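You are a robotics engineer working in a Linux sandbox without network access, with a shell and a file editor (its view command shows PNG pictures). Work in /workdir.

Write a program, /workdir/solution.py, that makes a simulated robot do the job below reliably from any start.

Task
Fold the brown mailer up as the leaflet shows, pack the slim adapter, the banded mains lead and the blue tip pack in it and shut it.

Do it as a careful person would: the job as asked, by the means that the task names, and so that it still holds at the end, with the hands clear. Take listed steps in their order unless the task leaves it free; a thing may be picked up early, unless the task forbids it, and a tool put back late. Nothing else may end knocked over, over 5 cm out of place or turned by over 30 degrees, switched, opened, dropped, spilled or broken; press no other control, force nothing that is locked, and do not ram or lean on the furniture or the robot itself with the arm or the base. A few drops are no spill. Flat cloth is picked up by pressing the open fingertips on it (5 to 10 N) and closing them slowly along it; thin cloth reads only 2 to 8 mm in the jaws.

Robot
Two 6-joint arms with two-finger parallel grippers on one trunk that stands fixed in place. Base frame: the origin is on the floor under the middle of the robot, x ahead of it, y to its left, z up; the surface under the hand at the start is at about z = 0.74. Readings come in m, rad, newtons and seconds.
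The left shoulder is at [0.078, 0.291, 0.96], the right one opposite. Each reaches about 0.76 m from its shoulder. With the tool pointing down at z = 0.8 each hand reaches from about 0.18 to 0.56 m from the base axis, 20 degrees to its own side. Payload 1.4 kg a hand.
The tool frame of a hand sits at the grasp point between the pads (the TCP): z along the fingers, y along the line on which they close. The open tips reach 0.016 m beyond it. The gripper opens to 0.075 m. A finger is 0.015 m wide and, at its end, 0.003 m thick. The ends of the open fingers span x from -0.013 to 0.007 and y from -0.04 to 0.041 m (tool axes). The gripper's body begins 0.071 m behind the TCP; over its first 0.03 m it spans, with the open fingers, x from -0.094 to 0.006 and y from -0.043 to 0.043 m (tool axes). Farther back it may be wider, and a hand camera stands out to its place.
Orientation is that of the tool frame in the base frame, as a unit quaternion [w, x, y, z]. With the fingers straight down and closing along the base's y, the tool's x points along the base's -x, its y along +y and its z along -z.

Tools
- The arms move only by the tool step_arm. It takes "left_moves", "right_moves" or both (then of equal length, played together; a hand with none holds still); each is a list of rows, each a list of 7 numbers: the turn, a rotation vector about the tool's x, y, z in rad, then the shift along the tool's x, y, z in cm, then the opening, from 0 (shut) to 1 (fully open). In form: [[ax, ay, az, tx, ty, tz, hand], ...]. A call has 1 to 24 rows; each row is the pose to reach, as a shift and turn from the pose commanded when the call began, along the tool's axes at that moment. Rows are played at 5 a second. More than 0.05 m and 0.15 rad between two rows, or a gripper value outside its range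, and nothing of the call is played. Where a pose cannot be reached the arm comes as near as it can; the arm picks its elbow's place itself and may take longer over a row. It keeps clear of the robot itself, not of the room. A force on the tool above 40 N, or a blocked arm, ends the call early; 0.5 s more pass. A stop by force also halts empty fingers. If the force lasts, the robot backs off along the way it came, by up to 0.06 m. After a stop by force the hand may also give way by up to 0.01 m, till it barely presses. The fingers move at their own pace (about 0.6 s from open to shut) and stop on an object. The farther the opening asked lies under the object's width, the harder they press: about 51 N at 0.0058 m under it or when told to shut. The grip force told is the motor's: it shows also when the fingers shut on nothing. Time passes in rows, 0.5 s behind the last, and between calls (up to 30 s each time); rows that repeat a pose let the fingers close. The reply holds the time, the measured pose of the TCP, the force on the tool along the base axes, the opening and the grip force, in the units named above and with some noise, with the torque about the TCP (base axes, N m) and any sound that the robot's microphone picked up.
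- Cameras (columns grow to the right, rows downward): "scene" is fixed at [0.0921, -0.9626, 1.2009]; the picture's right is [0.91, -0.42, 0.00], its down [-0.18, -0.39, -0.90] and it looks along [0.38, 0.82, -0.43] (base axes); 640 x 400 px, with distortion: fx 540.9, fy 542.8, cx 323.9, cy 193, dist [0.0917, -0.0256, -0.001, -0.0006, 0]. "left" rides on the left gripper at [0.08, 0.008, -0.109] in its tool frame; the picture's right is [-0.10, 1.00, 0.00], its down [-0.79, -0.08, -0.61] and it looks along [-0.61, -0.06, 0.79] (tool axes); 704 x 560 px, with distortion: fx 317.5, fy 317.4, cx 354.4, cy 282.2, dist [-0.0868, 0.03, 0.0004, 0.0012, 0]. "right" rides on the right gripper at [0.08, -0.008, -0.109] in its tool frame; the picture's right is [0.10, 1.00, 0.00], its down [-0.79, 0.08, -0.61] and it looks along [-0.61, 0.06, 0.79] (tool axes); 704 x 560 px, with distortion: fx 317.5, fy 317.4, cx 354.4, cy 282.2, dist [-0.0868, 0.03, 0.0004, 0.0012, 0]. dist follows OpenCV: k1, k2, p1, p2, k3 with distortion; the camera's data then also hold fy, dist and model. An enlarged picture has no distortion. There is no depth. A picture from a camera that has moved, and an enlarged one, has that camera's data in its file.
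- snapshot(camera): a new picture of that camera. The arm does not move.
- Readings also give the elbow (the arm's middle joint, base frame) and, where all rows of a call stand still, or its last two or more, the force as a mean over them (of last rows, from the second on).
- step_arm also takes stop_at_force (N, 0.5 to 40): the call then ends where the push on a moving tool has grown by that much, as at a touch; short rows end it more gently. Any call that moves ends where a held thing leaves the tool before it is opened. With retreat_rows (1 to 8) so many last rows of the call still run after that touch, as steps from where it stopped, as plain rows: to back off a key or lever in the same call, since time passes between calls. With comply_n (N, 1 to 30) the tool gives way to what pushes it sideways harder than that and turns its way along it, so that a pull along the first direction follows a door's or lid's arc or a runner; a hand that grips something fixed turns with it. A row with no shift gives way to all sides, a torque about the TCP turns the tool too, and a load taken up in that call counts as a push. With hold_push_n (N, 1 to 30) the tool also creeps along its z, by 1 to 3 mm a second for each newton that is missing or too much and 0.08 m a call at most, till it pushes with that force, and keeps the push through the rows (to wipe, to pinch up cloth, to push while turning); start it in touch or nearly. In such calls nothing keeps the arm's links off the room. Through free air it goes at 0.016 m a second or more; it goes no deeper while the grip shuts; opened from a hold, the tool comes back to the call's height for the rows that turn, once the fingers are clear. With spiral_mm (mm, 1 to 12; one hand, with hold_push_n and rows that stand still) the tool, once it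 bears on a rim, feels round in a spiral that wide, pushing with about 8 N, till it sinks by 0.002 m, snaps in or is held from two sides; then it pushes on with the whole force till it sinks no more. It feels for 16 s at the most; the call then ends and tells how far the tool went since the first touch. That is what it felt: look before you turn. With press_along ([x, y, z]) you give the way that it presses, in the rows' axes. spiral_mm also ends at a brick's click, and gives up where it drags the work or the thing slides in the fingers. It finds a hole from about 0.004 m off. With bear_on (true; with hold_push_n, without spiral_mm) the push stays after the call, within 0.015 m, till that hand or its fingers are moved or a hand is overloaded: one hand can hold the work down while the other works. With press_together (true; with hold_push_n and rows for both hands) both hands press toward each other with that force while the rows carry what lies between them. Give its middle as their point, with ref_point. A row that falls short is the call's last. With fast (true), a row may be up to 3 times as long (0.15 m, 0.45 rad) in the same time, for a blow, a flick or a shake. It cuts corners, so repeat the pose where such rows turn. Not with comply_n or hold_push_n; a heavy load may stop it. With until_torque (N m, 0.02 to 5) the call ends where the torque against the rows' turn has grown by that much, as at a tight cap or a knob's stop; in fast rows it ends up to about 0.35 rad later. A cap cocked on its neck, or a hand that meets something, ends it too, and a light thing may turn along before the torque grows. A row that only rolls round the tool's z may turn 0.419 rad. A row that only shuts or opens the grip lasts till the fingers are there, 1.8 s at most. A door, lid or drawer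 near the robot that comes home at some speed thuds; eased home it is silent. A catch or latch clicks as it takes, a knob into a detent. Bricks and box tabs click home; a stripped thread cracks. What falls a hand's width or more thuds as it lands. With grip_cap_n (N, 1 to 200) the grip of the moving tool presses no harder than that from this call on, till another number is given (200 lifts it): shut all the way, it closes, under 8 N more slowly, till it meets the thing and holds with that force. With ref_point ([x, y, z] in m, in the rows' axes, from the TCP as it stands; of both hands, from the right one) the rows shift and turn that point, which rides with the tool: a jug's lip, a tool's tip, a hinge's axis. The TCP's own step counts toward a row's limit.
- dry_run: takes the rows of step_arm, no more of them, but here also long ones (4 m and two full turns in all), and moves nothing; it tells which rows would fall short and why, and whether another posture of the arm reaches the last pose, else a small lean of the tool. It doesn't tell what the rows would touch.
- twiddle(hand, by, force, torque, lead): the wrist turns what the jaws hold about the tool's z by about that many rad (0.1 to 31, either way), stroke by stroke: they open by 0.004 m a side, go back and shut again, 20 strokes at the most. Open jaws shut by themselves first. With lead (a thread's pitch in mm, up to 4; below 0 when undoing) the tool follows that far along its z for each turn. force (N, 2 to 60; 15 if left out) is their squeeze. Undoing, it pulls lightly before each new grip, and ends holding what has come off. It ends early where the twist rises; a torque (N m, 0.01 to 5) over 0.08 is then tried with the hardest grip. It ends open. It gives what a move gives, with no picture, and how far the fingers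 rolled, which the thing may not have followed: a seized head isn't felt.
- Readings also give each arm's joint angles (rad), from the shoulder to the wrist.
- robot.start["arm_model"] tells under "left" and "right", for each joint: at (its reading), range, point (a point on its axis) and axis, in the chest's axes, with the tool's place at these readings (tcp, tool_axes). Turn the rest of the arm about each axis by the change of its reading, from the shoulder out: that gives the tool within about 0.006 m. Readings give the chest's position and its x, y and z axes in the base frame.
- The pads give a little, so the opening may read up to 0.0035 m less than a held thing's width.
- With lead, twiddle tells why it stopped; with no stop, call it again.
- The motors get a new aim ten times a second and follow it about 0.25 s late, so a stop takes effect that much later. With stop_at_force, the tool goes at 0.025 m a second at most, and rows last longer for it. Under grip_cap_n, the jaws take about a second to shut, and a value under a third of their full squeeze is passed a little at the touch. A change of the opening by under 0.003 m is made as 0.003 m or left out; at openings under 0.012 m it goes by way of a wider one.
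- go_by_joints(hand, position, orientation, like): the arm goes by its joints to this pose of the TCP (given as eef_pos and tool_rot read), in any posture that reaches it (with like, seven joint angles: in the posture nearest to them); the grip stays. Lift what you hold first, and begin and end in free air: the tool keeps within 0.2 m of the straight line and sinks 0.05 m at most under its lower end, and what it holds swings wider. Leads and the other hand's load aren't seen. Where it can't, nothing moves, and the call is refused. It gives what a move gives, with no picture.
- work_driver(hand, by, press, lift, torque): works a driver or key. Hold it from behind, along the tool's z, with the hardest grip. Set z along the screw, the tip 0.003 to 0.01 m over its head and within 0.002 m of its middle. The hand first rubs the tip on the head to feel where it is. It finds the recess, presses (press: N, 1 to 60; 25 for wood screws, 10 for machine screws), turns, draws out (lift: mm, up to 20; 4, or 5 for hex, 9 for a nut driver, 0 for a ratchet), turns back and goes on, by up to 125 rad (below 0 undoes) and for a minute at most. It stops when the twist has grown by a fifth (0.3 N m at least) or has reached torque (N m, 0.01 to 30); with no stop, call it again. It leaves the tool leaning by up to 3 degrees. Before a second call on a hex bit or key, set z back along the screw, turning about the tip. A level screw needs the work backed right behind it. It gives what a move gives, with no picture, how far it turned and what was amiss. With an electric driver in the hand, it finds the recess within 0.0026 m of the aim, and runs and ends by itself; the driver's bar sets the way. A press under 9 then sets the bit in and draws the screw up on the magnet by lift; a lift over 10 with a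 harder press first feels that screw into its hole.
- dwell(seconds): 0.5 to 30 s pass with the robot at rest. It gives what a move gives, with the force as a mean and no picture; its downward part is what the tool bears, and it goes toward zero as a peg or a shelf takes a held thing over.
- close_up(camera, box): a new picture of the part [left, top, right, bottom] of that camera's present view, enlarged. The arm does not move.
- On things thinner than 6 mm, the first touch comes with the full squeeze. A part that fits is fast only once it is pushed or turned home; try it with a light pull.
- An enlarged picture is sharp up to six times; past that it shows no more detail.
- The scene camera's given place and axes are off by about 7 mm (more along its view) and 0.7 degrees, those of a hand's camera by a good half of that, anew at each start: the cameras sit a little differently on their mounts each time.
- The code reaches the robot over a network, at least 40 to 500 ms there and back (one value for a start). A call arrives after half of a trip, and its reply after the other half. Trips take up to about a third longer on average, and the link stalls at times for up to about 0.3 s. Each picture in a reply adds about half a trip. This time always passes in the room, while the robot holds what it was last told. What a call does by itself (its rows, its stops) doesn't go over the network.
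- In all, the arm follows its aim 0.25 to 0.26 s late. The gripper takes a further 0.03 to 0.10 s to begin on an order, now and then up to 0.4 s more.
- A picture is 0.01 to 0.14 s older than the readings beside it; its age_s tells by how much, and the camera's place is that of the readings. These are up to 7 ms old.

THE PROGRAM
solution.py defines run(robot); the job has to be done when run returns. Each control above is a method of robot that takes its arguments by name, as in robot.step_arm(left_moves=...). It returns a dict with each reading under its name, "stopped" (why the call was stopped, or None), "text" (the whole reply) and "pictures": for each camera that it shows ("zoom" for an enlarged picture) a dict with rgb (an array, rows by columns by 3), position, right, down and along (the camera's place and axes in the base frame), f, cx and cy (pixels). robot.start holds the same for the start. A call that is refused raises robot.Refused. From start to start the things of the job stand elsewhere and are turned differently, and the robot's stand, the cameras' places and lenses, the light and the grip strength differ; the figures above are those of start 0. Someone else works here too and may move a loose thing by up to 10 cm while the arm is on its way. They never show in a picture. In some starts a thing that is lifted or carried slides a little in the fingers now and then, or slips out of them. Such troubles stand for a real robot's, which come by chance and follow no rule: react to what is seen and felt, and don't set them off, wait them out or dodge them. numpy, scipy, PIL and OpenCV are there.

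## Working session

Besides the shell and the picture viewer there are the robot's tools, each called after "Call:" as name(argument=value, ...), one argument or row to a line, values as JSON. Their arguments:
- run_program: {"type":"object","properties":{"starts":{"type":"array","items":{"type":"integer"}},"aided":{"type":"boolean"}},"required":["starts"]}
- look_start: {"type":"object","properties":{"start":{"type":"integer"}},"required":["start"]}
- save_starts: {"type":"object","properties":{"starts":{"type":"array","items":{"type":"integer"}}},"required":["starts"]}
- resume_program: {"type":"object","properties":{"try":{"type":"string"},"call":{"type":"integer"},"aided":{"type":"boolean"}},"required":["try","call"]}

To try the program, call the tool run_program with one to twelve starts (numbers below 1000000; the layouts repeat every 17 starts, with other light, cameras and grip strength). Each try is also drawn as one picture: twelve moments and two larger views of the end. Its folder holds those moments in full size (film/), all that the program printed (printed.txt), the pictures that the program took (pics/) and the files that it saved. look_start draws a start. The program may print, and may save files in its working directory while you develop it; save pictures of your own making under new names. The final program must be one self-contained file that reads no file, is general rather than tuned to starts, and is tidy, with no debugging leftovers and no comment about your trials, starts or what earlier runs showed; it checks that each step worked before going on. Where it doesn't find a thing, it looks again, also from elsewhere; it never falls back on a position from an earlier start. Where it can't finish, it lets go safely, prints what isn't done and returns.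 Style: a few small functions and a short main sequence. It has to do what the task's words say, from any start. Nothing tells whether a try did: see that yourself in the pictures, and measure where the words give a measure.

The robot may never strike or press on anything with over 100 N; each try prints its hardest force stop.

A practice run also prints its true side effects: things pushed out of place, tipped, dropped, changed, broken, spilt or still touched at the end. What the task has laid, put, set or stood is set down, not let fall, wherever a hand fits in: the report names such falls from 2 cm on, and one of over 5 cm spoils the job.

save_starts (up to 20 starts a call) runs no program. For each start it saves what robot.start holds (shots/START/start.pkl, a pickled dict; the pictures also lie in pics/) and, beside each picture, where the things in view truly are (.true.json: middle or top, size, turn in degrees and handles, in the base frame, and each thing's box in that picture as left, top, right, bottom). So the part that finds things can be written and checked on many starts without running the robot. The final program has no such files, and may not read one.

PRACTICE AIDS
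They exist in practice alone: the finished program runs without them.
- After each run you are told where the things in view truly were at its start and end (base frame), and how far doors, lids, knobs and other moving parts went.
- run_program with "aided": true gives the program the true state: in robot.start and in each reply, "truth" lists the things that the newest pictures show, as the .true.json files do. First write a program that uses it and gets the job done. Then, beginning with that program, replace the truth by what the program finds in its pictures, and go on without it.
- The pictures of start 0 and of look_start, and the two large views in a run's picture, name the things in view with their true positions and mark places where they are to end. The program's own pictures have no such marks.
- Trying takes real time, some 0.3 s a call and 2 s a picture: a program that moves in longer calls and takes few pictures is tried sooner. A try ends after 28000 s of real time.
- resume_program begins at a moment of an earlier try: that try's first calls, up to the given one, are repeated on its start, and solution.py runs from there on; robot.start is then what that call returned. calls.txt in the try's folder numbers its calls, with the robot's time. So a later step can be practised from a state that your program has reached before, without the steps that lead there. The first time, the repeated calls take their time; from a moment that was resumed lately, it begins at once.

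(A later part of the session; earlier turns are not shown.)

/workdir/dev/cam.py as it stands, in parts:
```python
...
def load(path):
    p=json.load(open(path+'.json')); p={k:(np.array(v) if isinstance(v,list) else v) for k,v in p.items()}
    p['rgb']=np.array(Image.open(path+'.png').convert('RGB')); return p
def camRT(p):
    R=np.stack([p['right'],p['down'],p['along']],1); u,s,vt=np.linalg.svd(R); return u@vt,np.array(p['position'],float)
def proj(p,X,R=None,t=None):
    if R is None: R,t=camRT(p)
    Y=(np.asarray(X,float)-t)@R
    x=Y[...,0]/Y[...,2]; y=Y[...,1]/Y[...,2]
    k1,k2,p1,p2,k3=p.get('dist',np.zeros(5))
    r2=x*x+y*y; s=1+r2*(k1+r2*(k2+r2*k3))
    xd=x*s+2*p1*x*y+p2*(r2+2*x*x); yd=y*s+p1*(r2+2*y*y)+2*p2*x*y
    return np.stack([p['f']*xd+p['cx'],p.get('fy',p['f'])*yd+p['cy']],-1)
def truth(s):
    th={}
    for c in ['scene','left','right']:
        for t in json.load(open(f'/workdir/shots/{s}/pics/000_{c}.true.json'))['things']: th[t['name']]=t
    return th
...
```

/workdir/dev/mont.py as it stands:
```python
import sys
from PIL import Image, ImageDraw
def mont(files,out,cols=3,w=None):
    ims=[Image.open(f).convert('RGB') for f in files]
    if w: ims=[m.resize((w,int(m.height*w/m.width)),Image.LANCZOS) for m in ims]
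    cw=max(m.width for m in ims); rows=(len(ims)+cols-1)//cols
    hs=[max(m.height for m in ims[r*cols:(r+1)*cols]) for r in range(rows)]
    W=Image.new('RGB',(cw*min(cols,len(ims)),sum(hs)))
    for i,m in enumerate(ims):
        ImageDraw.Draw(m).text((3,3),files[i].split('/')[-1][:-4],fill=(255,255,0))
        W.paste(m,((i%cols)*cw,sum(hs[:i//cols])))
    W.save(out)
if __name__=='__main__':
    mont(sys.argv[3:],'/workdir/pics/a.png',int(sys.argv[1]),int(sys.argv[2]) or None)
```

```bash
cd /workdir/dev; python3 - <<'EOF'
from cam import *
import collections
acc=collections.defaultdict(list)
for s in range(17):
    th=truth(s)
    if 'brown mailer right inner wall' not in th or 'brown mailer left inner wall' not in th: print(s,list(th)); continue
    l=np.array(th['brown mailer left inner wall']['centre']); r=np.array(th['brown mailer right inner wall']['centre'])
    ex=(r-l); ex/=np.linalg.norm(ex); ey=np.cross([0,0,1],ex); c=(np.array(th['brown mailer']['centre'])+l+r)/3
    R=np.stack([ex,ey,[0,0,1]],1)
    for n,t in th.items():
        if not n.startswith('brown'): continue
        for k in ['centre','pivot','top']:
            if k in t: acc[n,k].append((np.array(t[k])-c)@R)
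        if 'handles' in t: acc[n,'h'].append((np.array(t['handles'][0])-c)@R)
for k in sorted(acc): print(k,len(acc[k]),np.round(np.mean(acc[k],0)*1000,1),np.round(np.std(acc[k],0)*1000,1))
EOF
```

```text
1 ['brown mailer', 'slim adapter', 'brown mailer inside', 'banded mains lead', 'blue tip pack', 'brown mailer left lid wing', 'brown mailer left back ear', 'brown mailer front wall', 'brown mailer back wall', 'brown mailer left inner wall', 'brown mailer left outer wall', 'brown mailer left wall top', 'brown mailer right outer wall', 'brown mailer left front ear', 'brown mailer right front ear', 'brown mailer right back ear']
3 ['brown mailer', 'slim adapter', 'brown mailer inside', 'banded mains lead', 'blue tip pack', 'brown mailer front wall', 'brown mailer right front ear', 'brown mailer left back ear', 'brown mailer left lid wing', 'brown mailer left inner wall', 'brown mailer left wall top', 'brown mailer left outer wall', 'brown mailer right outer wall', 'brown mailer left front ear', 'brown mailer right wall top', 'tape measure']
5 ['brown mailer', 'slim adapter', 'brown mailer inside', 'banded mains lead', 'blue tip pack', 'brown mailer left back ear', 'brown mailer left inner wall', 'brown mailer left wall top', 'brown mailer left outer wall', 'brown mailer left lid wing', 'brown mailer left front ear', 'brown mailer front wall', 'brown mailer back wall', 'brown mailer lid', 'brown mailer right front ear', 'brown mailer right outer wall']
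9 ['brown mailer', 'slim adapter', 'brown mailer inside', 'banded mains lead', 'blue tip pack', 'brown mailer right outer wall', 'brown mailer right back ear', 'brown mailer right wall top', 'brown mailer back wall', 'brown mailer right inner wall', 'brown mailer right front ear', 'brown mailer front wall', 'brown mailer right lid wing', 'brown mailer left front ear', 'brown mailer lid', 'brown mailer left outer wall']
11 ['brown mailer', 'slim adapter', 'brown mailer inside', 'banded mains lead', 'blue tip pack', 'brown mailer left inner wall', 'brown mailer left front ear', 'brown mailer left wall top', 'brown mailer front wall', 'brown mailer left outer wall', 'brown mailer left back ear', 'brown mailer right front ear', 'brown mailer left lid wing', 'brown mailer back wall', 'brown mailer right outer wall', 'brown mailer right wall top']
('brown mailer', 'centre') 12 [-0.1 -0.   0. ] [0.3 0.2 0. ]
('brown mailer back wall', 'centre') 8 [ 0.  98.1  0. ] [0.4 0.4 0. ]
('brown mailer back wall', 'pivot') 8 [ 0.  63.9  0. ] [0.3 0.2 0. ]
('brown mailer front wall', 'centre') 10 [ -0.2 -97.8   0. ] [0.3 0.3 0. ]
('brown mailer front wall', 'pivot') 10 [ -0. -64.   0.] [0.4 0.3 0. ]
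('brown mailer inside', 'top') 12 [0.1 3.9 2. ] [0.3 0.3 0. ]
('brown mailer left back ear', 'centre') 6 [-129.    96.8    0. ] [0.3 0.3 0. ]
('brown mailer left back ear', 'h') 6 [-151.8   92.8    0. ] [0.4 0.2 0. ]
('brown mailer left back ear', 'pivot') 6 [-100.    98.8    0. ] [0.3 0.3 0. ]
('brown mailer left front ear', 'centre') 11 [-128.8  -96.7    0. ] [0.4 0.3 0. ]
('brown mailer left front ear', 'h') 11 [-152.   -92.6    0. ] [0.3 0.4 0. ]
('brown mailer left front ear', 'pivot') 11 [-100.   -98.8    0. ] [0.4 0.3 0. ]
('brown mailer left inner wall', 'centre') 12 [-211.6    0.     0. ] [0.3 0.1 0. ]
('brown mailer left inner wall', 'h') 12 [-237.4   -0.     0. ] [0.3 0.4 0. ]
('brown mailer left inner wall', 'pivot') 12 [-178.1    0.     0. ] [0.3 0.4 0. ]
('brown mailer left lid wing', 'centre') 3 [-117.5  195.3    0. ] [0.3 0.2 0. ]
('brown mailer left lid wing', 'h') 3 [-143.   208.4    0. ] [0.3 0.4 0. ]
('brown mailer left lid wing', 'pivot') 3 [-91.9 192.6   0. ] [0.3 0.1 0. ]
('brown mailer left outer wall', 'centre') 12 [-137.6   -0.2    0. ] [0.2 0.3 0. ]
('brown mailer left outer wall', 'pivot') 12 [-103.2   -0.     0. ] [0.4 0.4 0. ]
('brown mailer left wall top', 'centre') 12 [-1.749e+02 -1.000e-01  0.000e+00] [0.3 0.4 0. ]
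('brown mailer left wall top', 'pivot') 12 [-1.712e+02 -1.000e-01  0.000e+00] [0.3 0.5 0. ]
('brown mailer right back ear', 'centre') 10 [128.8  96.8   0. ] [0.3 0.3 0. ]
('brown mailer right back ear', 'h') 10 [151.8  92.7   0. ] [0.3 0.3 0. ]
('brown mailer right back ear', 'pivot') 10 [99.8 98.7  0. ] [0.4 0.3 0. ]
('brown mailer right front ear', 'centre') 12 [128.7 -96.8   0. ] [0.3 0.3 0. ]
('brown mailer right front ear', 'h') 12 [151.9 -92.7   0. ] [0.4 0.3 0. ]
('brown mailer right front ear', 'pivot') 12 [ 99.9 -98.8   0. ] [0.3 0.4 0. ]
('brown mailer right inner wall', 'centre') 12 [211.6   0.    0. ] [0.3 0.1 0. ]
('brown mailer right inner wall', 'h') 12 [ 2.374e+02 -1.000e-01  0.000e+00] [0.3 0.4 0. ]
('brown mailer right inner wall', 'pivot') 12 [ 1.782e+02 -1.000e-01  0.000e+00] [0.3 0.4 0. ]
('brown mailer right outer wall', 'centre') 12 [ 1.374e+02 -1.000e-01  0.000e+00] [0.3 0.3 0. ]
('brown mailer right outer wall', 'pivot') 12 [103.2   0.    0. ] [0.4 0.3 0. ]
('brown mailer right wall top', 'centre') 12 [174.8  -0.2   0. ] [0.4 0.4 0. ]
('brown mailer right wall top', 'pivot') 12 [171.3  -0.2   0. ] [0.3 0.4 0. ]
```

```bash
cd /workdir/dev; cat > kin0.py <<'EOF'
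import numpy as np, pickle
from scipy.spatial.transform import Rotation as Rot
np.set_printoptions(precision=4,suppress=True,linewidth=200)
def zero(m,q0):
    at=np.array(m['at']); P=np.array(m['point']); A=np.array(m['axis']); tcp=np.array(m['tcp']); T=np.array(m['tool_axes']).T
    for j in range(6,-1,-1):
        if j==2: continue
        R=Rot.from_rotvec(A[j]/np.linalg.norm(A[j])*(q0[j]-at[j])).as_matrix()
        for k in range(j+1,7): P[k]=P[j]+R@(P[k]-P[j]); A[k]=R@A[k]
        tcp=P[j]+R@(tcp-P[j]); T=R@T
    return P,A,tcp,T
if __name__=='__main__':
  for h in ['left','right']:
    Z=[zero(pickle.load(open(f'../shots/{s}/start.pkl','rb'))['arm_model'][h],[0,0,0,np.pi/2,np.pi/2,np.pi/2,0]) for s in range(17)]
    for i in range(4): print(np.mean([z[i] for z in Z],0),'\nstd max',np.std([z[i] for z in Z],0).max())
EOF
python3 kin0.py
```

```text
[[ 0.06    0.3    -0.0409]
 [ 0.08    0.3    -0.    ]
 [ 0.08    0.3    -0.    ]
 [ 0.08    0.3     0.264 ]
 [ 0.325   0.3     0.324 ]
 [ 0.3645  0.3     0.25  ]
 [ 0.325   0.3     0.2147]] 
std max 4.467866163018114e-05
[[ 0.      0.     -1.    ]
 [-0.      1.      0.    ]
 [ 0.      0.      0.    ]
 [-0.      1.      0.    ]
 [-0.      1.      0.    ]
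 [ 1.      0.     -0.0001]
 [ 0.     -0.      1.    ]] 
std max 6.79975028945652e-05
[0.281  0.3    0.0837] 
std max 4.3911660637966384e-05
[[-1.  0. -0.]
 [ 0.  1.  0.]
 [ 0.  0. -1.]] 
std max 8.925730899856182e-05
[[ 0.06   -0.3    -0.0409]
 [ 0.08   -0.3    -0.    ]
 [ 0.08   -0.3    -0.    ]
 [ 0.08   -0.3     0.264 ]
 [ 0.325  -0.3     0.324 ]
 [ 0.3645 -0.3     0.25  ]
 [ 0.325  -0.3     0.2147]] 
std max 3.9461916828695795e-05
[[ 0.  0.  1.]
 [ 0.  1.  0.]
 [ 0.  0.  0.]
 [ 0.  1.  0.]
 [ 0.  1.  0.]
 [-1.  0. -0.]
 [ 0.  0. -1.]] 
std max 7.145407771086855e-05
[ 0.281  -0.3     0.0837] 
std max 3.7534401860487964e-05
[[-1.  0.  0.]
 [ 0.  1.  0.]
 [-0.  0. -1.]] 
std max 8.130304478295265e-05
```

```bash
cd /workdir; cat > dev/base1.py <<'EOF'
import time, pickle
import numpy as np
import cv2
from scipy.spatial.transform import Rotation as Rot
from PIL import Image
np.set_printoptions(precision=4,suppress=True,linewidth=200)
def q2R(q): return Rot.from_quat([q[1],q[2],q[3],q[0]]).as_matrix()
def R2q(R):
    q=Rot.from_matrix(R).as_quat(); return [float(q[3]),float(q[0]),float(q[1]),float(q[2])]
def rv(v): return cv2.Rodrigues(np.asarray(v,float))[0]
def logR(R): return Rot.from_matrix(R).as_rotvec()
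DOWN=np.diag([-1.,1,-1])
def Rz(d): return rv([0,0,np.radians(d)])
def Ry(d): return rv([0,np.radians(d),0])
def Rx(d): return rv([np.radians(d),0,0])
def pose(p=(0,0,0),R=np.eye(3)):
    T=np.eye(4); T[:3,:3]=R; T[:3,3]=p; return T
inv=np.linalg.inv
SIDE={'left':1,'right':-1}
LO=np.array([-2.58,-1.535,.035,-1.535,.035,-2.059]); HI=np.array([3.01,2.059,3.054,1.535,3.106,2.059])
def fk(hand,q,frames=False):
    s=SIDE[hand]
    T1=pose([.06,.3*s,.96],rv([0,0,-s*q[0]]))
    T2=T1@pose([.02,0,0],rv([0,q[1],0]))
    T3=T2@pose([0,0,.264],rv([0,q[2]-np.pi/2,0]))
    T4=T3@pose([.245,0,.06],rv([0,q[3]-np.pi/2,0]))
    T5=T4@pose([0,0,-.074],rv([s*(q[4]-np.pi/2),0,0]))
    T6=T5@pose([0,0,0],rv([0,0,s*q[5]]))
    T=T6@pose([-.044,0,-.1663],DOWN)
    return [T1,T2,T3,T4,T5,T6,T] if frames else T
def ik(hand,T):
    s=SIDE[hand]
    w=T[:3,:3]@[-.044,0,-.1663]+T[:3,3]-[.06,.3*s,.96]
    az=np.arctan2(w[1],w[0]); A=rv([0,0,-az]); w=A@w; R=A@T[:3,:3]; z=R[:,2]
    side=np.arcsin(np.clip(z[1],-1,1)); pitch=np.arctan2(-z[0],-z[2])
    x,h=w[0]-.02+.074*np.sin(pitch),w[2]+.074*np.cos(pitch)
    L1,L2=.264,np.hypot(.245,.06); d=np.hypot(x,h)
    c=(d*d-L1*L1-L2*L2)/(2*L1*L2)
    if abs(c)>1: return None
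    e=np.arccos(c); q2=np.arctan2(x,h)-np.arctan2(L2*np.sin(e),L1+L2*np.cos(e))
    q3=e+np.arctan2(.06,.245); q4=pitch+np.pi-q2-q3
    M=(rv([0,pitch,0])@rv([side,0,0])).T@R@DOWN
    return np.array([-s*az,q2,q3,q4,np.pi/2+s*side,s*np.arctan2(M[1,0],M[0,0])])
def margin(hand,T):
    q=ik(hand,T)
    if q is None: return -9
    return min((q-LO).min(),(HI-q).min(),q[2]-.24)
def joints(r,hand): return np.delete(np.array(r[hand+'_joint angles'],float),2)
def read(r,hand): return pose(r[hand+'_eef_pos'],q2R(r[hand+'_tool_rot']))
EOF
cd dev; python3 - <<'EOF'
from base1 import *
for s in range(3):
    d=pickle.load(open(f'../shots/{s}/start.pkl','rb'))
    for h in SIDE:
        q=joints(d,h); T=fk(h,q); print(q,ik(h,T)-q,T[:3,3]-d[h+'_eef_pos'],logR(T[:3,:3].T@q2R(d[h+'_tool_rot'])))
        p=d['pictures'][h]; C=pose(p['position'],np.stack([p['right'],p['down'],p['along']],1)); print((inv(read(d,h))@C)[:3].ravel())
rng=np.random.default_rng(0)
for h in SIDE:
    q=np.array([.5,.5,1.5,.3,1.1,.7]); print(ik(h,fk(h,q)))
EOF
```

```text
[0.445 0.119 1.541 1.468 1.557 0.438] [ 0. -0.  0. -0.  0.  0.] [-0.0001  0.0002 -0.0005] [ 0.0017 -0.0016 -0.0011]
[-0.0989 -0.787  -0.609   0.0801  0.9952 -0.0791 -0.0592  0.0076 -0.0016 -0.6118  0.7911 -0.1082]
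[0.538 0.257 1.44  1.431 1.559 0.522] [ 0. -0.  0.  0.  0.  0.] [-0.0004 -0.0001 -0.0001] [-0.0009 -0.0022  0.0001]
[ 0.0961 -0.7881 -0.6078  0.0801  0.9953  0.0759  0.059  -0.0072 -0.0004 -0.6106  0.7919 -0.1096]
[0.237 0.173 1.756 1.197 1.562 0.227] [ 0. -0.  0. -0.  0.  0.] [-0.0001  0.0003 -0.0002] [-0.0001 -0.0008  0.0019]
[-0.0968 -0.7868 -0.6096  0.0809  0.9953 -0.0753 -0.0607  0.0082  0.0018 -0.6126  0.7903 -0.1084]
[0.771 0.276 1.466 1.377 1.587 0.754] [-0. -0.  0.  0.  0. -0.] [ 0.0001 -0.0003  0.0001] [-0.0001 -0.0005 -0.0012]
[ 0.0973 -0.7875 -0.6086  0.0793  0.9953  0.0776  0.0586 -0.0079  0.0011 -0.6114  0.7913 -0.1097]
[0.527 0.236 1.557 1.335 1.587 0.517] [0. 0. 0. 0. 0. 0.] [ 0.0003  0.0003 -0.0001] [ 0.0013 -0.0002  0.0021]
[-0.0979 -0.7866 -0.6096  0.0802  0.9952 -0.0773 -0.0601  0.0075  0.     -0.6126  0.7904 -0.1087]
[0.531 0.244 1.667 1.213 1.552 0.515] [ 0. -0.  0. -0.  0.  0.] [0.     0.0001 0.0004] [ 0.0011 -0.0001  0.0002]
[ 0.0963 -0.7879 -0.6083  0.0794  0.9954  0.0755  0.0598 -0.0076 -0.0013 -0.6112  0.7914 -0.1097]
[0.5 0.5 1.5 0.3 1.1 0.7]
[0.5 0.5 1.5 0.3 1.1 0.7]
```

```bash
cd /workdir; cat > dev/arm1.py <<'EOF'
def lerp(A,B,t):
    return pose(A[:3,3]+t*(B[:3,3]-A[:3,3]),A[:3,:3]@rv(t*logR(A[:3,:3].T@B[:3,:3])))
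class Arms:
    def __init__(s,robot):
        s.robot=robot; s.r=robot.start
        s.cmd={h:read(s.r,h) for h in SIDE}; s.grip={h:min(1.,s.r[h+'_gripper_width']/.075) for h in SIDE}
        s.log=[]; s.n=0
    def call(s,name,**k):
        r=getattr(s.robot,name)(**k); s.n+=1
        if 'left_eef_pos' in r: s.r=r
        return r
    def move(s,paths,grip={},step=.03,turn=.12,hold=0,**opt):
        """paths: hand -> list of poses (equal length)"""
        paths={h:(p if isinstance(p,list) else [p]) for h,p in paths.items()}
        rows={h:[] for h in paths}; prev=dict(s.cmd)
        for i in range(len(next(iter(paths.values())))):
            n=1
            for h in paths:
                D=inv(prev[h])@paths[h][i]
                n=max(n,int(np.ceil(np.linalg.norm(D[:3,3])/step)),int(np.ceil(np.linalg.norm(logR(D[:3,:3]))/turn)))
            for h in paths:
                rows[h]+=[lerp(prev[h],paths[h][i],(k+1)/n) for k in range(n)]; prev[h]=paths[h][i]
        for h in rows:
            rows[h]+=[rows[h][-1]]*hold
            m=min(margin(h,T) for T in rows[h])
            if m<0.0: print('!! margin',h,round(m,3))
        s.grip.update(grip)
        N=len(next(iter(rows.values())))
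        for a in range(0,N,24):
            k={}
            for h in rows:
                Ci=inv(s.cmd[h]); k[h+'_moves']=[[*map(float,logR((Ci@T)[:3,:3])),*map(float,100*(Ci@T)[:3,3]),float(s.grip[h])] for T in rows[h][a:a+24]]
            r=s.call('step_arm',**k,**opt)
            for h in rows: s.cmd[h]=rows[h][a:a+24][-1]
            if r['stopped']:
                print('STOPPED',r['stopped'])
                for h in rows: s.cmd[h]=read(r,h)
                break
        return r
    def snap(s,cam,tag=''):
        r=s.call('snapshot',camera=cam); p=r['pictures'][cam]
        s.log.append(dict(tag=tag,cam=cam,pic=p,r={k:v for k,v in s.r.items() if k not in('pictures','text','arm_model')},cmd=dict(s.cmd),truth=r.get('truth')))
        return r
    def save(s): pickle.dump(s.log,open('log.pkl','wb'))
EOF
cat dev/base1.py dev/arm1.py > solution.py; cat >> solution.py <<'EOF'
def run(robot):
    A=Arms(robot)
    m=[t for t in robot.start['truth'] if t['name']=='brown mailer'][0]
    B=pose([*m['centre'][:2],.743],Rz(m['yaw']+90))
    A.move({'left':pose([.25,.36,1.0],DOWN),'right':pose([.25,-.36,1.0],DOWN)})
    rng=np.random.default_rng(1)
    for h in ['right','left']:
        s=SIDE[h]
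        L=[((.0,-.05*s,.28),0,0,0),((.07,0,.25),-20*s,-20,0),((.15,0,.2),-20*s,-25,0),((0,.08*s,.15),-60*s,0,0),((0,0,.10),-60*s,-30,0),((0,0,.05),-90*s,-45,0),((0,0,.05),-45*s,0,0),((0,0,.05),-130*s,0,0),((0,0,.05),-90*s,20,0),((0,0,.05),0,0,0),((0,0.0,.05),30*s,0,0),((0,0,.05),0,0,-30*s),((0,0,.05),0,-30,-30*s),((0,.1*s,.05),0,-30,0),((0,.1*s,.05),0,0,0),((0,-.1*s,.05),-30*s,0,0),((0,0,.05),-45*s,0,0)]
        for p,yaw,tilt,side in L:
            T=B@pose(p,Rz(yaw)@Rx(side)@Ry(tilt)@DOWN)
            if margin(h,T)<.02: print('skip',h,p,yaw,tilt,side); continue
            A.move({h:T},hold=3)
            A.call('dwell',seconds=.5)
            A.snap(h)
            E=inv(T)@read(A.r,h); print(h,p,yaw,tilt,side,'err mm',1000*(read(A.r,h)-T)[:3,3].round(4),'deg',np.degrees(logR(E[:3,:3])).round(1),A.r[h+'_mean force'])
        A.move({h:[B@pose([0,.1*s,.2],DOWN),pose([.25,.36*s,1.0],DOWN)]})
    A.save()
EOF

```

```text
(no output)
```

Call:
run_program(
  starts=[0],
  aided=true,
)

```text
start 0: the program ran to its end; ended at 165 s after 93 calls; force stops 0; side effects: none; picture: runs/004_start0/film.png
truly, at the start (base frame, m): brown mailer middle [0.366, -0.027, 0.741], turned -78.0 degrees; slim adapter middle [0.411, 0.278, 0.753], turned -7.0 degrees; brown mailer inside top [0.37, -0.026, 0.743], turned -78.0 degrees; banded mains lead middle [0.544, 0.354, 0.749], turned -165.0 degrees; blue tip pack middle [0.369, -0.336, 0.749], turned -59.0 degrees; brown mailer right front ear middle [0.299, -0.173, 0.741], turned to -0.0 degrees (shut 90.0, open 0.0); brown mailer right outer wall middle [0.395, -0.161, 0.741], turned to 0.0 degrees (shut 90.0, open 0.0); brown mailer front wall middle [0.27, -0.047, 0.741], turned to 0.0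 degrees (shut 90.0, open 0.0); brown mailer left inner wall middle [0.321, 0.18, 0.741], turned to 0.0 degrees (shut 90.0, open 0.0); brown mailer left wall top middle [0.328, 0.144, 0.741], turned to 0.0 degrees (shut 90.0, open 0.0); brown mailer right wall top middle [0.403, -0.197, 0.741], turned to 0.0 degrees (shut 90.0, open 0.0); brown mailer left outer wall middle [0.336, 0.108, 0.741], turned to 0.0 degrees (shut 90.0, open 0.0); brown mailer left front ear middle [0.244, 0.079, 0.741], turned to -0.0 degrees (shut 90.0, open 0.0); brown mailer right inner wall middle [0.411, -0.233, 0.741], turned to 0.0 degrees (shut 90.0, open 0.0); brown mailer right back ear middle [0.488, -0.132, 0.741], turned to 0.0 degrees (shut 90.0, open 0.0); brown mailer left back ear middle [0.433, 0.12, 0.741], turned to 0.0 degrees (shut 90.0, open 0.0)
truly, at the end (base frame, m): brown mailer middle [0.37, -0.024, 0.741], turned -78.0 degrees; slim adapter middle [0.411, 0.278, 0.753], turned -7.0 degrees; brown mailer inside top [0.374, -0.023, 0.743], turned -78.0 degrees; banded mains lead middle [0.544, 0.354, 0.749], turned -165.0 degrees; blue tip pack middle [0.369, -0.336, 0.749], turned -59.0 degrees; brown mailer left inner wall middle [0.324, 0.182, 0.742], turned to -0.0 degrees (shut 90.0, open 0.0); brown mailer right front ear middle [0.303, -0.171, 0.742], turned to 0.0 degrees (shut 90.0, open 0.0); brown mailer right inner wall middle [0.416, -0.231, 0.742], turned to -0.0 degrees (shut 90.0, open 0.0); brown mailer right wall top middle [0.408, -0.195, 0.741], turned to -0.0 degrees (shut 90.0, open 0.0); brown mailer left wall top middle [0.332, 0.146, 0.742], turned to -0.0 degrees (shut 90.0, open 0.0); brown mailer right outer wall middle [0.4, -0.159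, 0.741], turned to 0.0 degrees (shut 90.0, open 0.0); brown mailer left outer wall middle [0.34, 0.11, 0.742], turned to 0.0 degrees (shut 90.0, open 0.0); brown mailer left front ear middle [0.248, 0.08, 0.742], turned to 0.0 degrees (shut 90.0, open 0.0); leaflet middle [0.605, -0.433, 0.873], turned -86.0 degrees; brown mailer left back ear middle [0.437, 0.122, 0.742], turned to 0.0 degrees (shut 90.0, open 0.0); brown mailer front wall middle [0.275, -0.045, 0.742], turned to 0.1 degrees (shut 90.0, open 0.0)
truly, parts that move: brown mailer right front ear turns from 90 (shut) to 0 (open) degrees: -0 at the start, -0 to -0 on the way, 0 at the end; brown mailer right outer wall turns from 90 (shut) to 0 (open) degrees: 0 at the start, 0 to 0 on the way, 0 at the end; brown mailer front wall turns from 90 (shut) to 0 (open) degrees: 0 at the start, 0 to 0.1 on the way, 0.1 at the end; brown mailer left inner wall turns from 90 (shut) to 0 (open) degrees: 0 at the start, 0 to 0 on the way, -0 at the end; brown mailer left wall top turns from 90 (shut) to 0 (open) degrees: 0 at the start, 0 to 0 on the way, -0 at the end; brown mailer right wall top turns from 90 (shut) to 0 (open) degrees: 0 at the start, 0 to 0 on the way, -0 at the end; brown mailer left outer wall turns from 90 (shut) to 0 (open) degrees: 0 at the start, 0 to 0 on the way, 0 at the end; brown mailer left front ear turns from 90 (shut) to 0 (open) degrees: -0 at the start, -0 to -0 on the way, 0 at the end
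err mm [-0.3 -1.   2.9] deg [ 1.1  0.6 -0.1] [-3.65, -1.09, 0.87]
right (0, 0, 0.05) 45 0 0 err mm [0.6 1.6 5.4] deg [-0.7 -1.7 -0.5] [-4.24, -4.57, 0.57]
right (0, 0, 0.05) 130 0 0 err mm [ -4.8  -4.5 -11.9] deg [-2.2 -1.1  1.2] [3.86, 3.62, -1.68]
right (0, 0, 0.05) 90 20 0 err mm [1.1 2.3 3.3] deg [ 0.3 -2.1  0.2] [-2.67, -5.0, 0.79]
right (0, 0, 0.05) 0 0 0 err mm [ -5.5  -5.6 -12.3] deg [ 2.2  1.8 -0.9] [4.86, 4.37, -1.56]
right (0, 0.0, 0.05) -30 0 0 err mm [ -5.3  -4.  -11.1] deg [ 2.3  0.6 -1.1] [4.51, 3.94, -1.31]
right (0, 0, 0.05) 0 0 30 err mm [-4.4 -3.1 -5.9] deg [1.8 1.  1.3] [1.7, 0.94, -0.44]
right (0, 0, 0.05) 0 -30 30 err mm [ 0.1 -0.2  1.7] deg [-0.4  0.9 -0.1] [1.96, -0.05, 0.53]
right (0, -0.1, 0.05) 0 -30 0 err mm [-10.7   0.5 -14.3] deg [-0.8  2.   0.1] [-0.47, 0.11, -3.11]
right (0, -0.1, 0.05) 0 0 0 err mm [0.5 0.5 4.1] deg [ 0.7 -1.6  0.5] [-4.87, -1.77, 0.44]
right (0, 0.1, 0.05) 30 0 0 err mm [3.6 1.5 6.2] deg [ 0.4 -1.8  0.8] [-5.56, -7.17, 0.12]
right (0, 0, 0.05) 45 0 0 err mm [ -3.9  -5.7 -11.1] deg [0.2 2.7 0.6] [4.01, 4.38, -1.43]
skip left (0.0, -0.05, 0.28) 0 0 0
left (0.07, 0, 0.25) -20 -20 0 err mm [ 4.  -4.3 14.9] deg [ 2.4 -2.  -0.2] [-0.25, 0.97, 0.84]
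left (0.15, 0, 0.2) -20 -25 0 err mm [-8.1 -0.7 10.6] deg [ 0.7  0.3 -0.6] [-3.55, 2.25, -0.44]
left (0, 0.08, 0.15) -60 0 0 err mm [  2.2   5.9 -10.9] deg [-0.6  1.9 -0.9] [4.62, -3.73, 0.12]
left (0, 0, 0.1) -60 -30 0 err mm [  0.8   7.2 -13.9] deg [-0.7  2.5  0.5] [3.4, -3.11, -1.24]
left (0, 0, 0.05) -90 -45 0 err mm [ 1.9 -1.9  9.6] deg [-1.2 -0.3 -0.2] [-0.08, -0.7, 2.08]
left (0, 0, 0.05) -45 0 0 err mm [ 3.  -1.8  7.2] deg [ 1.2 -1.4  0.4] [-3.42, 4.27, 0.3]
left (0, 0, 0.05) -130 0 0 err mm [ -5.2   7.1 -15. ] deg [ 2.8  0.4 -1.1] [4.18, -4.34, -1.76]
skip left (0, 0, 0.05) -90 20 0
left (0, 0, 0.05) 0 0 0 err mm [ -9.6   1.6 -13.7] deg [-1.7  2.1  1.2] [4.94, -4.68, -0.98]
left (0, 0.0, 0.05) 30 0 0 err mm [ -9.5   1.3 -12.9] deg [-2.6  1.1  1.2] [4.11, -4.22, -1.5]
left (0, 0, 0.05) 0 0 -30 err mm [ -5.7   2.6 -13.2] deg [-2.7  0.9 -1. ] [3.45, -2.8, -1.97]
left (0, 0, 0.05) 0 -30 -30 err mm [ -3.7   3.6 -11.8] deg [-1.7  1.9  0.8] [3.17, -2.48, -1.93]
left (0, 0.1, 0.05) 0 -30 0 err mm [ -8.6   1.6 -12.4] deg [-0.6  1.6  0.3] [-0.7, 0.0, -2.67]
left (0, 0.1, 0.05) 0 0 0 err mm [ 3.1 -0.4  4.8] deg [ 0.3 -2.  -0.7] [-3.88, 2.42, 0.7]
skip left (0, -0.1, 0.05) -30 0 0
left (0, 0, 0.05) -45 0 0 err mm [ 3.6 -0.3  7.2] deg [-0.5 -1.6 -1. ] [-5.12, 5.65, 0.11]
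```

```bash
cd /workdir; python3 dev/mont.py 6 320 $(ls runs/004_start0/pics/*.png | tail -n +4); python3 - <<'EOF'
import pickle
L=pickle.load(open('/workdir/runs/004_start0/log.pkl','rb'))
for i,l in enumerate(L): print(i,l['cam'],[t['centre'] for t in l['truth'] if t['name']=='brown mailer'],end='; ')
EOF
```

```text
0 right [[0.366, -0.027, 0.741]]; 1 right [[0.366, -0.027, 0.741]]; 2 right [[0.366, -0.027, 0.741]]; 3 right [[0.366, -0.027, 0.741]]; 4 right [[0.366, -0.027, 0.741]]; 5 right [[0.366, -0.027, 0.741]]; 6 right [[0.366, -0.027, 0.741]]; 7 right [[0.366, -0.027, 0.741]]; 8 right [[0.366, -0.027, 0.741]]; 9 right [[0.366, -0.027, 0.741]]; 10 right [[0.366, -0.027, 0.741]]; 11 right [[0.37, -0.022, 0.742]]; 12 right [[0.37, -0.024, 0.742]]; 13 right [[0.37, -0.024, 0.742]]; 14 right [[0.37, -0.024, 0.742]]; 15 right [[0.37, -0.024, 0.742]]; 16 left [[0.37, -0.024, 0.742]]; 17 left [[0.37, -0.024, 0.742]]; 18 left [[0.37, -0.024, 0.742]]; 19 left [[0.37, -0.024, 0.742]]; 20 left [[0.37, -0.024, 0.742]]; 21 left [[0.37, -0.024, 0.742]]; 22 left [[0.37, -0.024, 0.742]]; 23 left [[0.37, -0.024, 0.742]]; 24 left [[0.37, -0.024, 0.742]]; 25 left [[0.37, -0.024, 0.742]]; 26 left [[0.37, -0.024, 0.741]]; 27 left [[0.37, -0.024, 0.741]]; 28 left [[0.37, -0.024, 0.741]]; 29 left [[0.37, -0.024, 0.741]]; 
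```

View /workdir/pics/a.png

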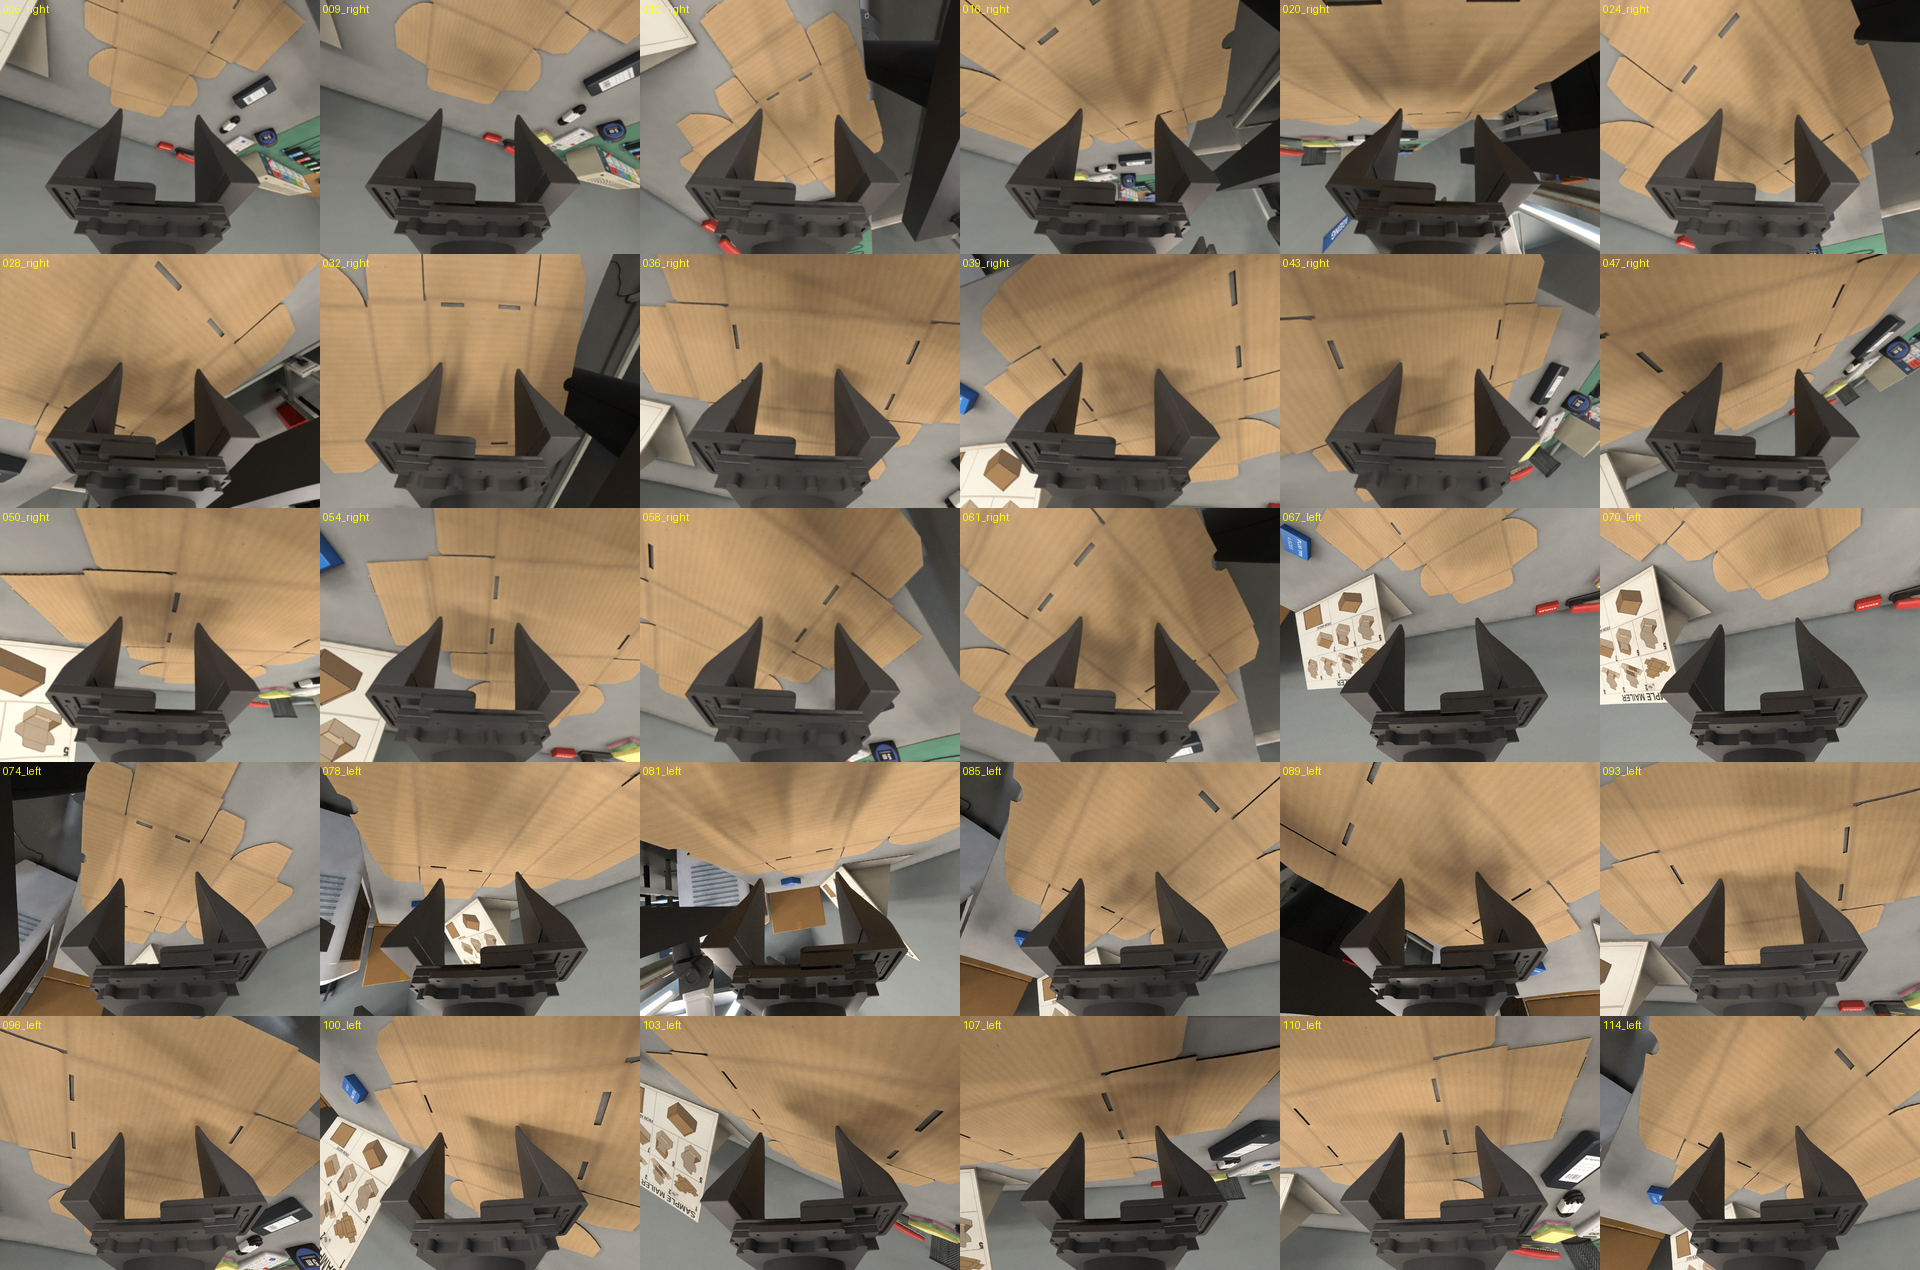

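```bash
cd /workdir/dev; cat > fit0.py <<'EOF'
from cam import *
from base1 import *
from scipy.optimize import least_squares
from scipy import ndimage as ndi
HALF=[(10,-132),(100,-132),(100,-130),(140,-130),(160,-118),(160,-67),(103,-67),(103,-64),(171,-64),(178,-61),(244,-61),(244,61),(178,61),(171,64),(103,64),(103,67),(160,67),(160,118),(140,130),(100,130),(92,134),(125,145),(143,165),(151,195),(151,225),(125,245),(92,252),(90,305),(80,317),(0,317)]
def outline(half):
    h=np.array(half,float)/1000; return np.vstack([h,(h*[-1,1])[::-1]])
def samples(poly,step=.006,skip=lambda p:False):
    P=[];N=[]
    for a,b in zip(poly[:-1],poly[1:]):
        L=np.linalg.norm(b-a)
        if L<.008: continue
        n=int(L/step)+1; t=(b-a)/L
        for k in range(n):
            p=a+(b-a)*(k+.5)/n
            if not skip(p): P.append([*p,0]); N.append([t[1],-t[0],0])
    return np.array(P),np.array(N)
def feat(rgb):
    f=rgb.astype(np.float32); return cv2.GaussianBlur(f[...,0]-f[...,2],(0,0),.8)
def brown(rgb):
    f=cv2.GaussianBlur(rgb,(0,0),1).astype(np.float32); r,g,b=f[...,0],f[...,1],f[...,2]
    return ((r-b)/(r+1)>.24)&((r-g)/(r+1)>.07)&((r-g)/(r+1)<.33)&(r>70)
def pj(p,C,X): return proj(p,X,C[:3,:3],C[:3,3])
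def handmask(p):
    g=cv2.GaussianBlur(p['rgb'],(0,0),1.5).astype(float); m=(g.max(2)<95)
    m[:235]=0; m=ndi.binary_opening(m,iterations=3); l,n=ndi.label(m); return ndi.binary_dilation(l==l[545,370],iterations=4)
def delta(x): return pose(x[:3],rv(x[3:]))
def fit(p,C,P,N,ranges=(40,25,15,8,4,3),mask=None):
    F=feat(p['rgb']); br=brown(p['rgb']); H,W=F.shape
    if mask is None: mask=handmask(p)
    for rg in ranges:
        uv=pj(p,C,P); t3=np.cross([0,0,1],N); tt=pj(p,C,P+.001*t3)-uv; nn=np.stack([tt[:,1],-tt[:,0]],1); nn/=np.linalg.norm(nn,axis=1)[:,None]
        nn*=np.sign(((pj(p,C,P+.001*N)-uv)*nn).sum(1))[:,None]
        Y=(P-C[:3,3])@C[:3,:3]
        ok=(Y[:,2]>.03)&(np.hypot(Y[:,0],Y[:,1])<1.6*Y[:,2])&(uv[:,0]>3)&(uv[:,0]<W-4)&(uv[:,1]>3)&(uv[:,1]<H-4)
        ss=np.arange(-rg-1,rg+1.01,.5); S=(uv[:,None]+ss[None,:,None]*nn[:,None]).astype(np.float32)
        v=cv2.remap(F,S[...,0],S[...,1],cv2.INTER_LINEAR,borderMode=cv2.BORDER_REPLICATE); mm=cv2.remap(mask.astype(np.uint8),S[...,0],S[...,1],cv2.INTER_NEAREST,borderValue=1)
        g=(v[:,:-4]-v[:,4:])*(mm[:,2:-2]==0); k=g.argmax(1); gm=g.max(1); ok&=(gm>12)&(k>0)&(k<g.shape[1]-1)
        i=np.where(ok)[0]; k=k[i]; a,b,c=g[i,k-1],g[i,k],g[i,k+1]; d=ss[2:-2][k]+.25*(a-c)/np.minimum(a-2*b+c,-1e-6)
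        tgt=uv[i]+d[:,None]*nn[i]
        res=lambda x:np.r_[((pj(p,C@delta(x),P[i])-tgt)*nn[i]).sum(1),x[:3]*20,x[3:]*5]
        x=least_squares(res,np.zeros(6),loss='cauchy',f_scale=max(.5,rg/6),x_scale=[.01]*3+[.03]*3).x
        r=res(x)[:-6]; C=C@delta(x)
    return C,(np.abs(r)<1.5).sum(),np.median(np.abs(r))
def blank_pose(s):
    th=truth(s); m=th['brown mailer']; 
    a=th.get('brown mailer left inner wall') or th['brown mailer left outer wall']; b=th.get('brown mailer right inner wall') or th['brown mailer right outer wall']
    d=np.array(b['centre'])-a['centre']
    return pose([*m['centre'][:2],.743],rv([0,0,np.arctan2(d[1],d[0])]))
def campose(p): R,t=camRT(p); return pose(t,R)
def rectC(p,C,res=.0005,img=None,xr=(-.26,.26),yr=(-.145,.33)):
    X,Y=np.meshgrid(np.arange(xr[0],xr[1],res),np.arange(yr[1],yr[0],-res)); uv=pj(p,C,np.stack([X,Y,0*X],-1)).astype(np.float32)
    return cv2.remap(p['rgb'] if img is None else img,uv[...,0],uv[...,1],cv2.INTER_CUBIC if img is None else cv2.INTER_NEAREST)
if __name__=='__main__':
    P,N=samples(outline(HALF),skip=lambda p:abs(abs(p[1])-.065)<.004 and .1<abs(p[0])<.162)
    S=[]
    for s in range(17):
        B=blank_pose(s)
        for h in SIDE:
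            p=load(f'../shots/{s}/pics/000_{h}'); C0=inv(B)@campose(p); C,n,e=fit(p,C0,P,N)
            print(s,h,n,round(e,2),end='; ')
            if n>90 and e<.8:
                im=rectC(p,C).astype(np.float16); m=rectC(p,C,img=(~handmask(p)).astype(np.uint8)); im/=np.median(im[560:760,420:620].reshape(-1,3),0); im[m==0]=np.nan; S+=[im[:,520:],im[:,520:0:-1]]
    M=np.stack([np.nanmedian(np.array([x[...,c] for x in S],dtype=np.float32),0) for c in range(3)],-1)
    np.save('mean.npy',M)
EOF
python3 fit0.py; cat > showmean.py <<'EOF'
from fit0 import *
M=np.nan_to_num(np.load('mean.npy'))*[200,160,115]; im=cv2.resize(np.clip(M,0,255).astype(np.uint8),None,fx=2,fy=2,interpolation=cv2.INTER_CUBIC)
px=lambda x,y:(int(round(x*4+.5)),int(round((330-y)*4+.5)))
for x in range(0,260,10):
    for y in range(-140,330,10): cv2.circle(im,px(x,y),1,(0,0,255),-1)
for x in range(0,260,20): cv2.putText(im,str(x),px(x,-143),0,.4,(255,255,0))
for y in range(-140,330,20): cv2.putText(im,str(y),px(0,y),0,.4,(255,255,0))
Image.fromarray(np.hstack([im[:950],im[950:1900]])).save('../pics/a.png')
EOF
python3 showmean.py
```

```text
0 left 232 0.47; 0 right 219 0.49; 1 left 110 0.57; 1 right 169 0.72; 2 left 219 0.55; 2 right 196 0.43; 3 left 125 0.47; 3 right 207 0.37; 4 left 199 0.37; 4 right 214 0.43; 5 left 194 0.5; 5 right 196 0.36; 6 left 171 0.7; 6 right 163 0.69; 7 left 224 0.48; 7 right 222 0.51; 8 left 198 0.37; 8 right 217 0.39; 9 left 249 0.38; 9 right 139 0.53; 10 left 109 0.52; 10 right 140 0.68; 11 left 202 0.44; 11 right 192 0.38; 12 left 204 0.39; 12 right 223 0.54; 13 left 211 0.56; 13 right 150 0.57; 14 left 231 0.34; 14 right 218 0.47; 15 left 162 0.46; 15 right 191 0.46; 16 left 104 0.91; 16 right 143 0.7; 
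```

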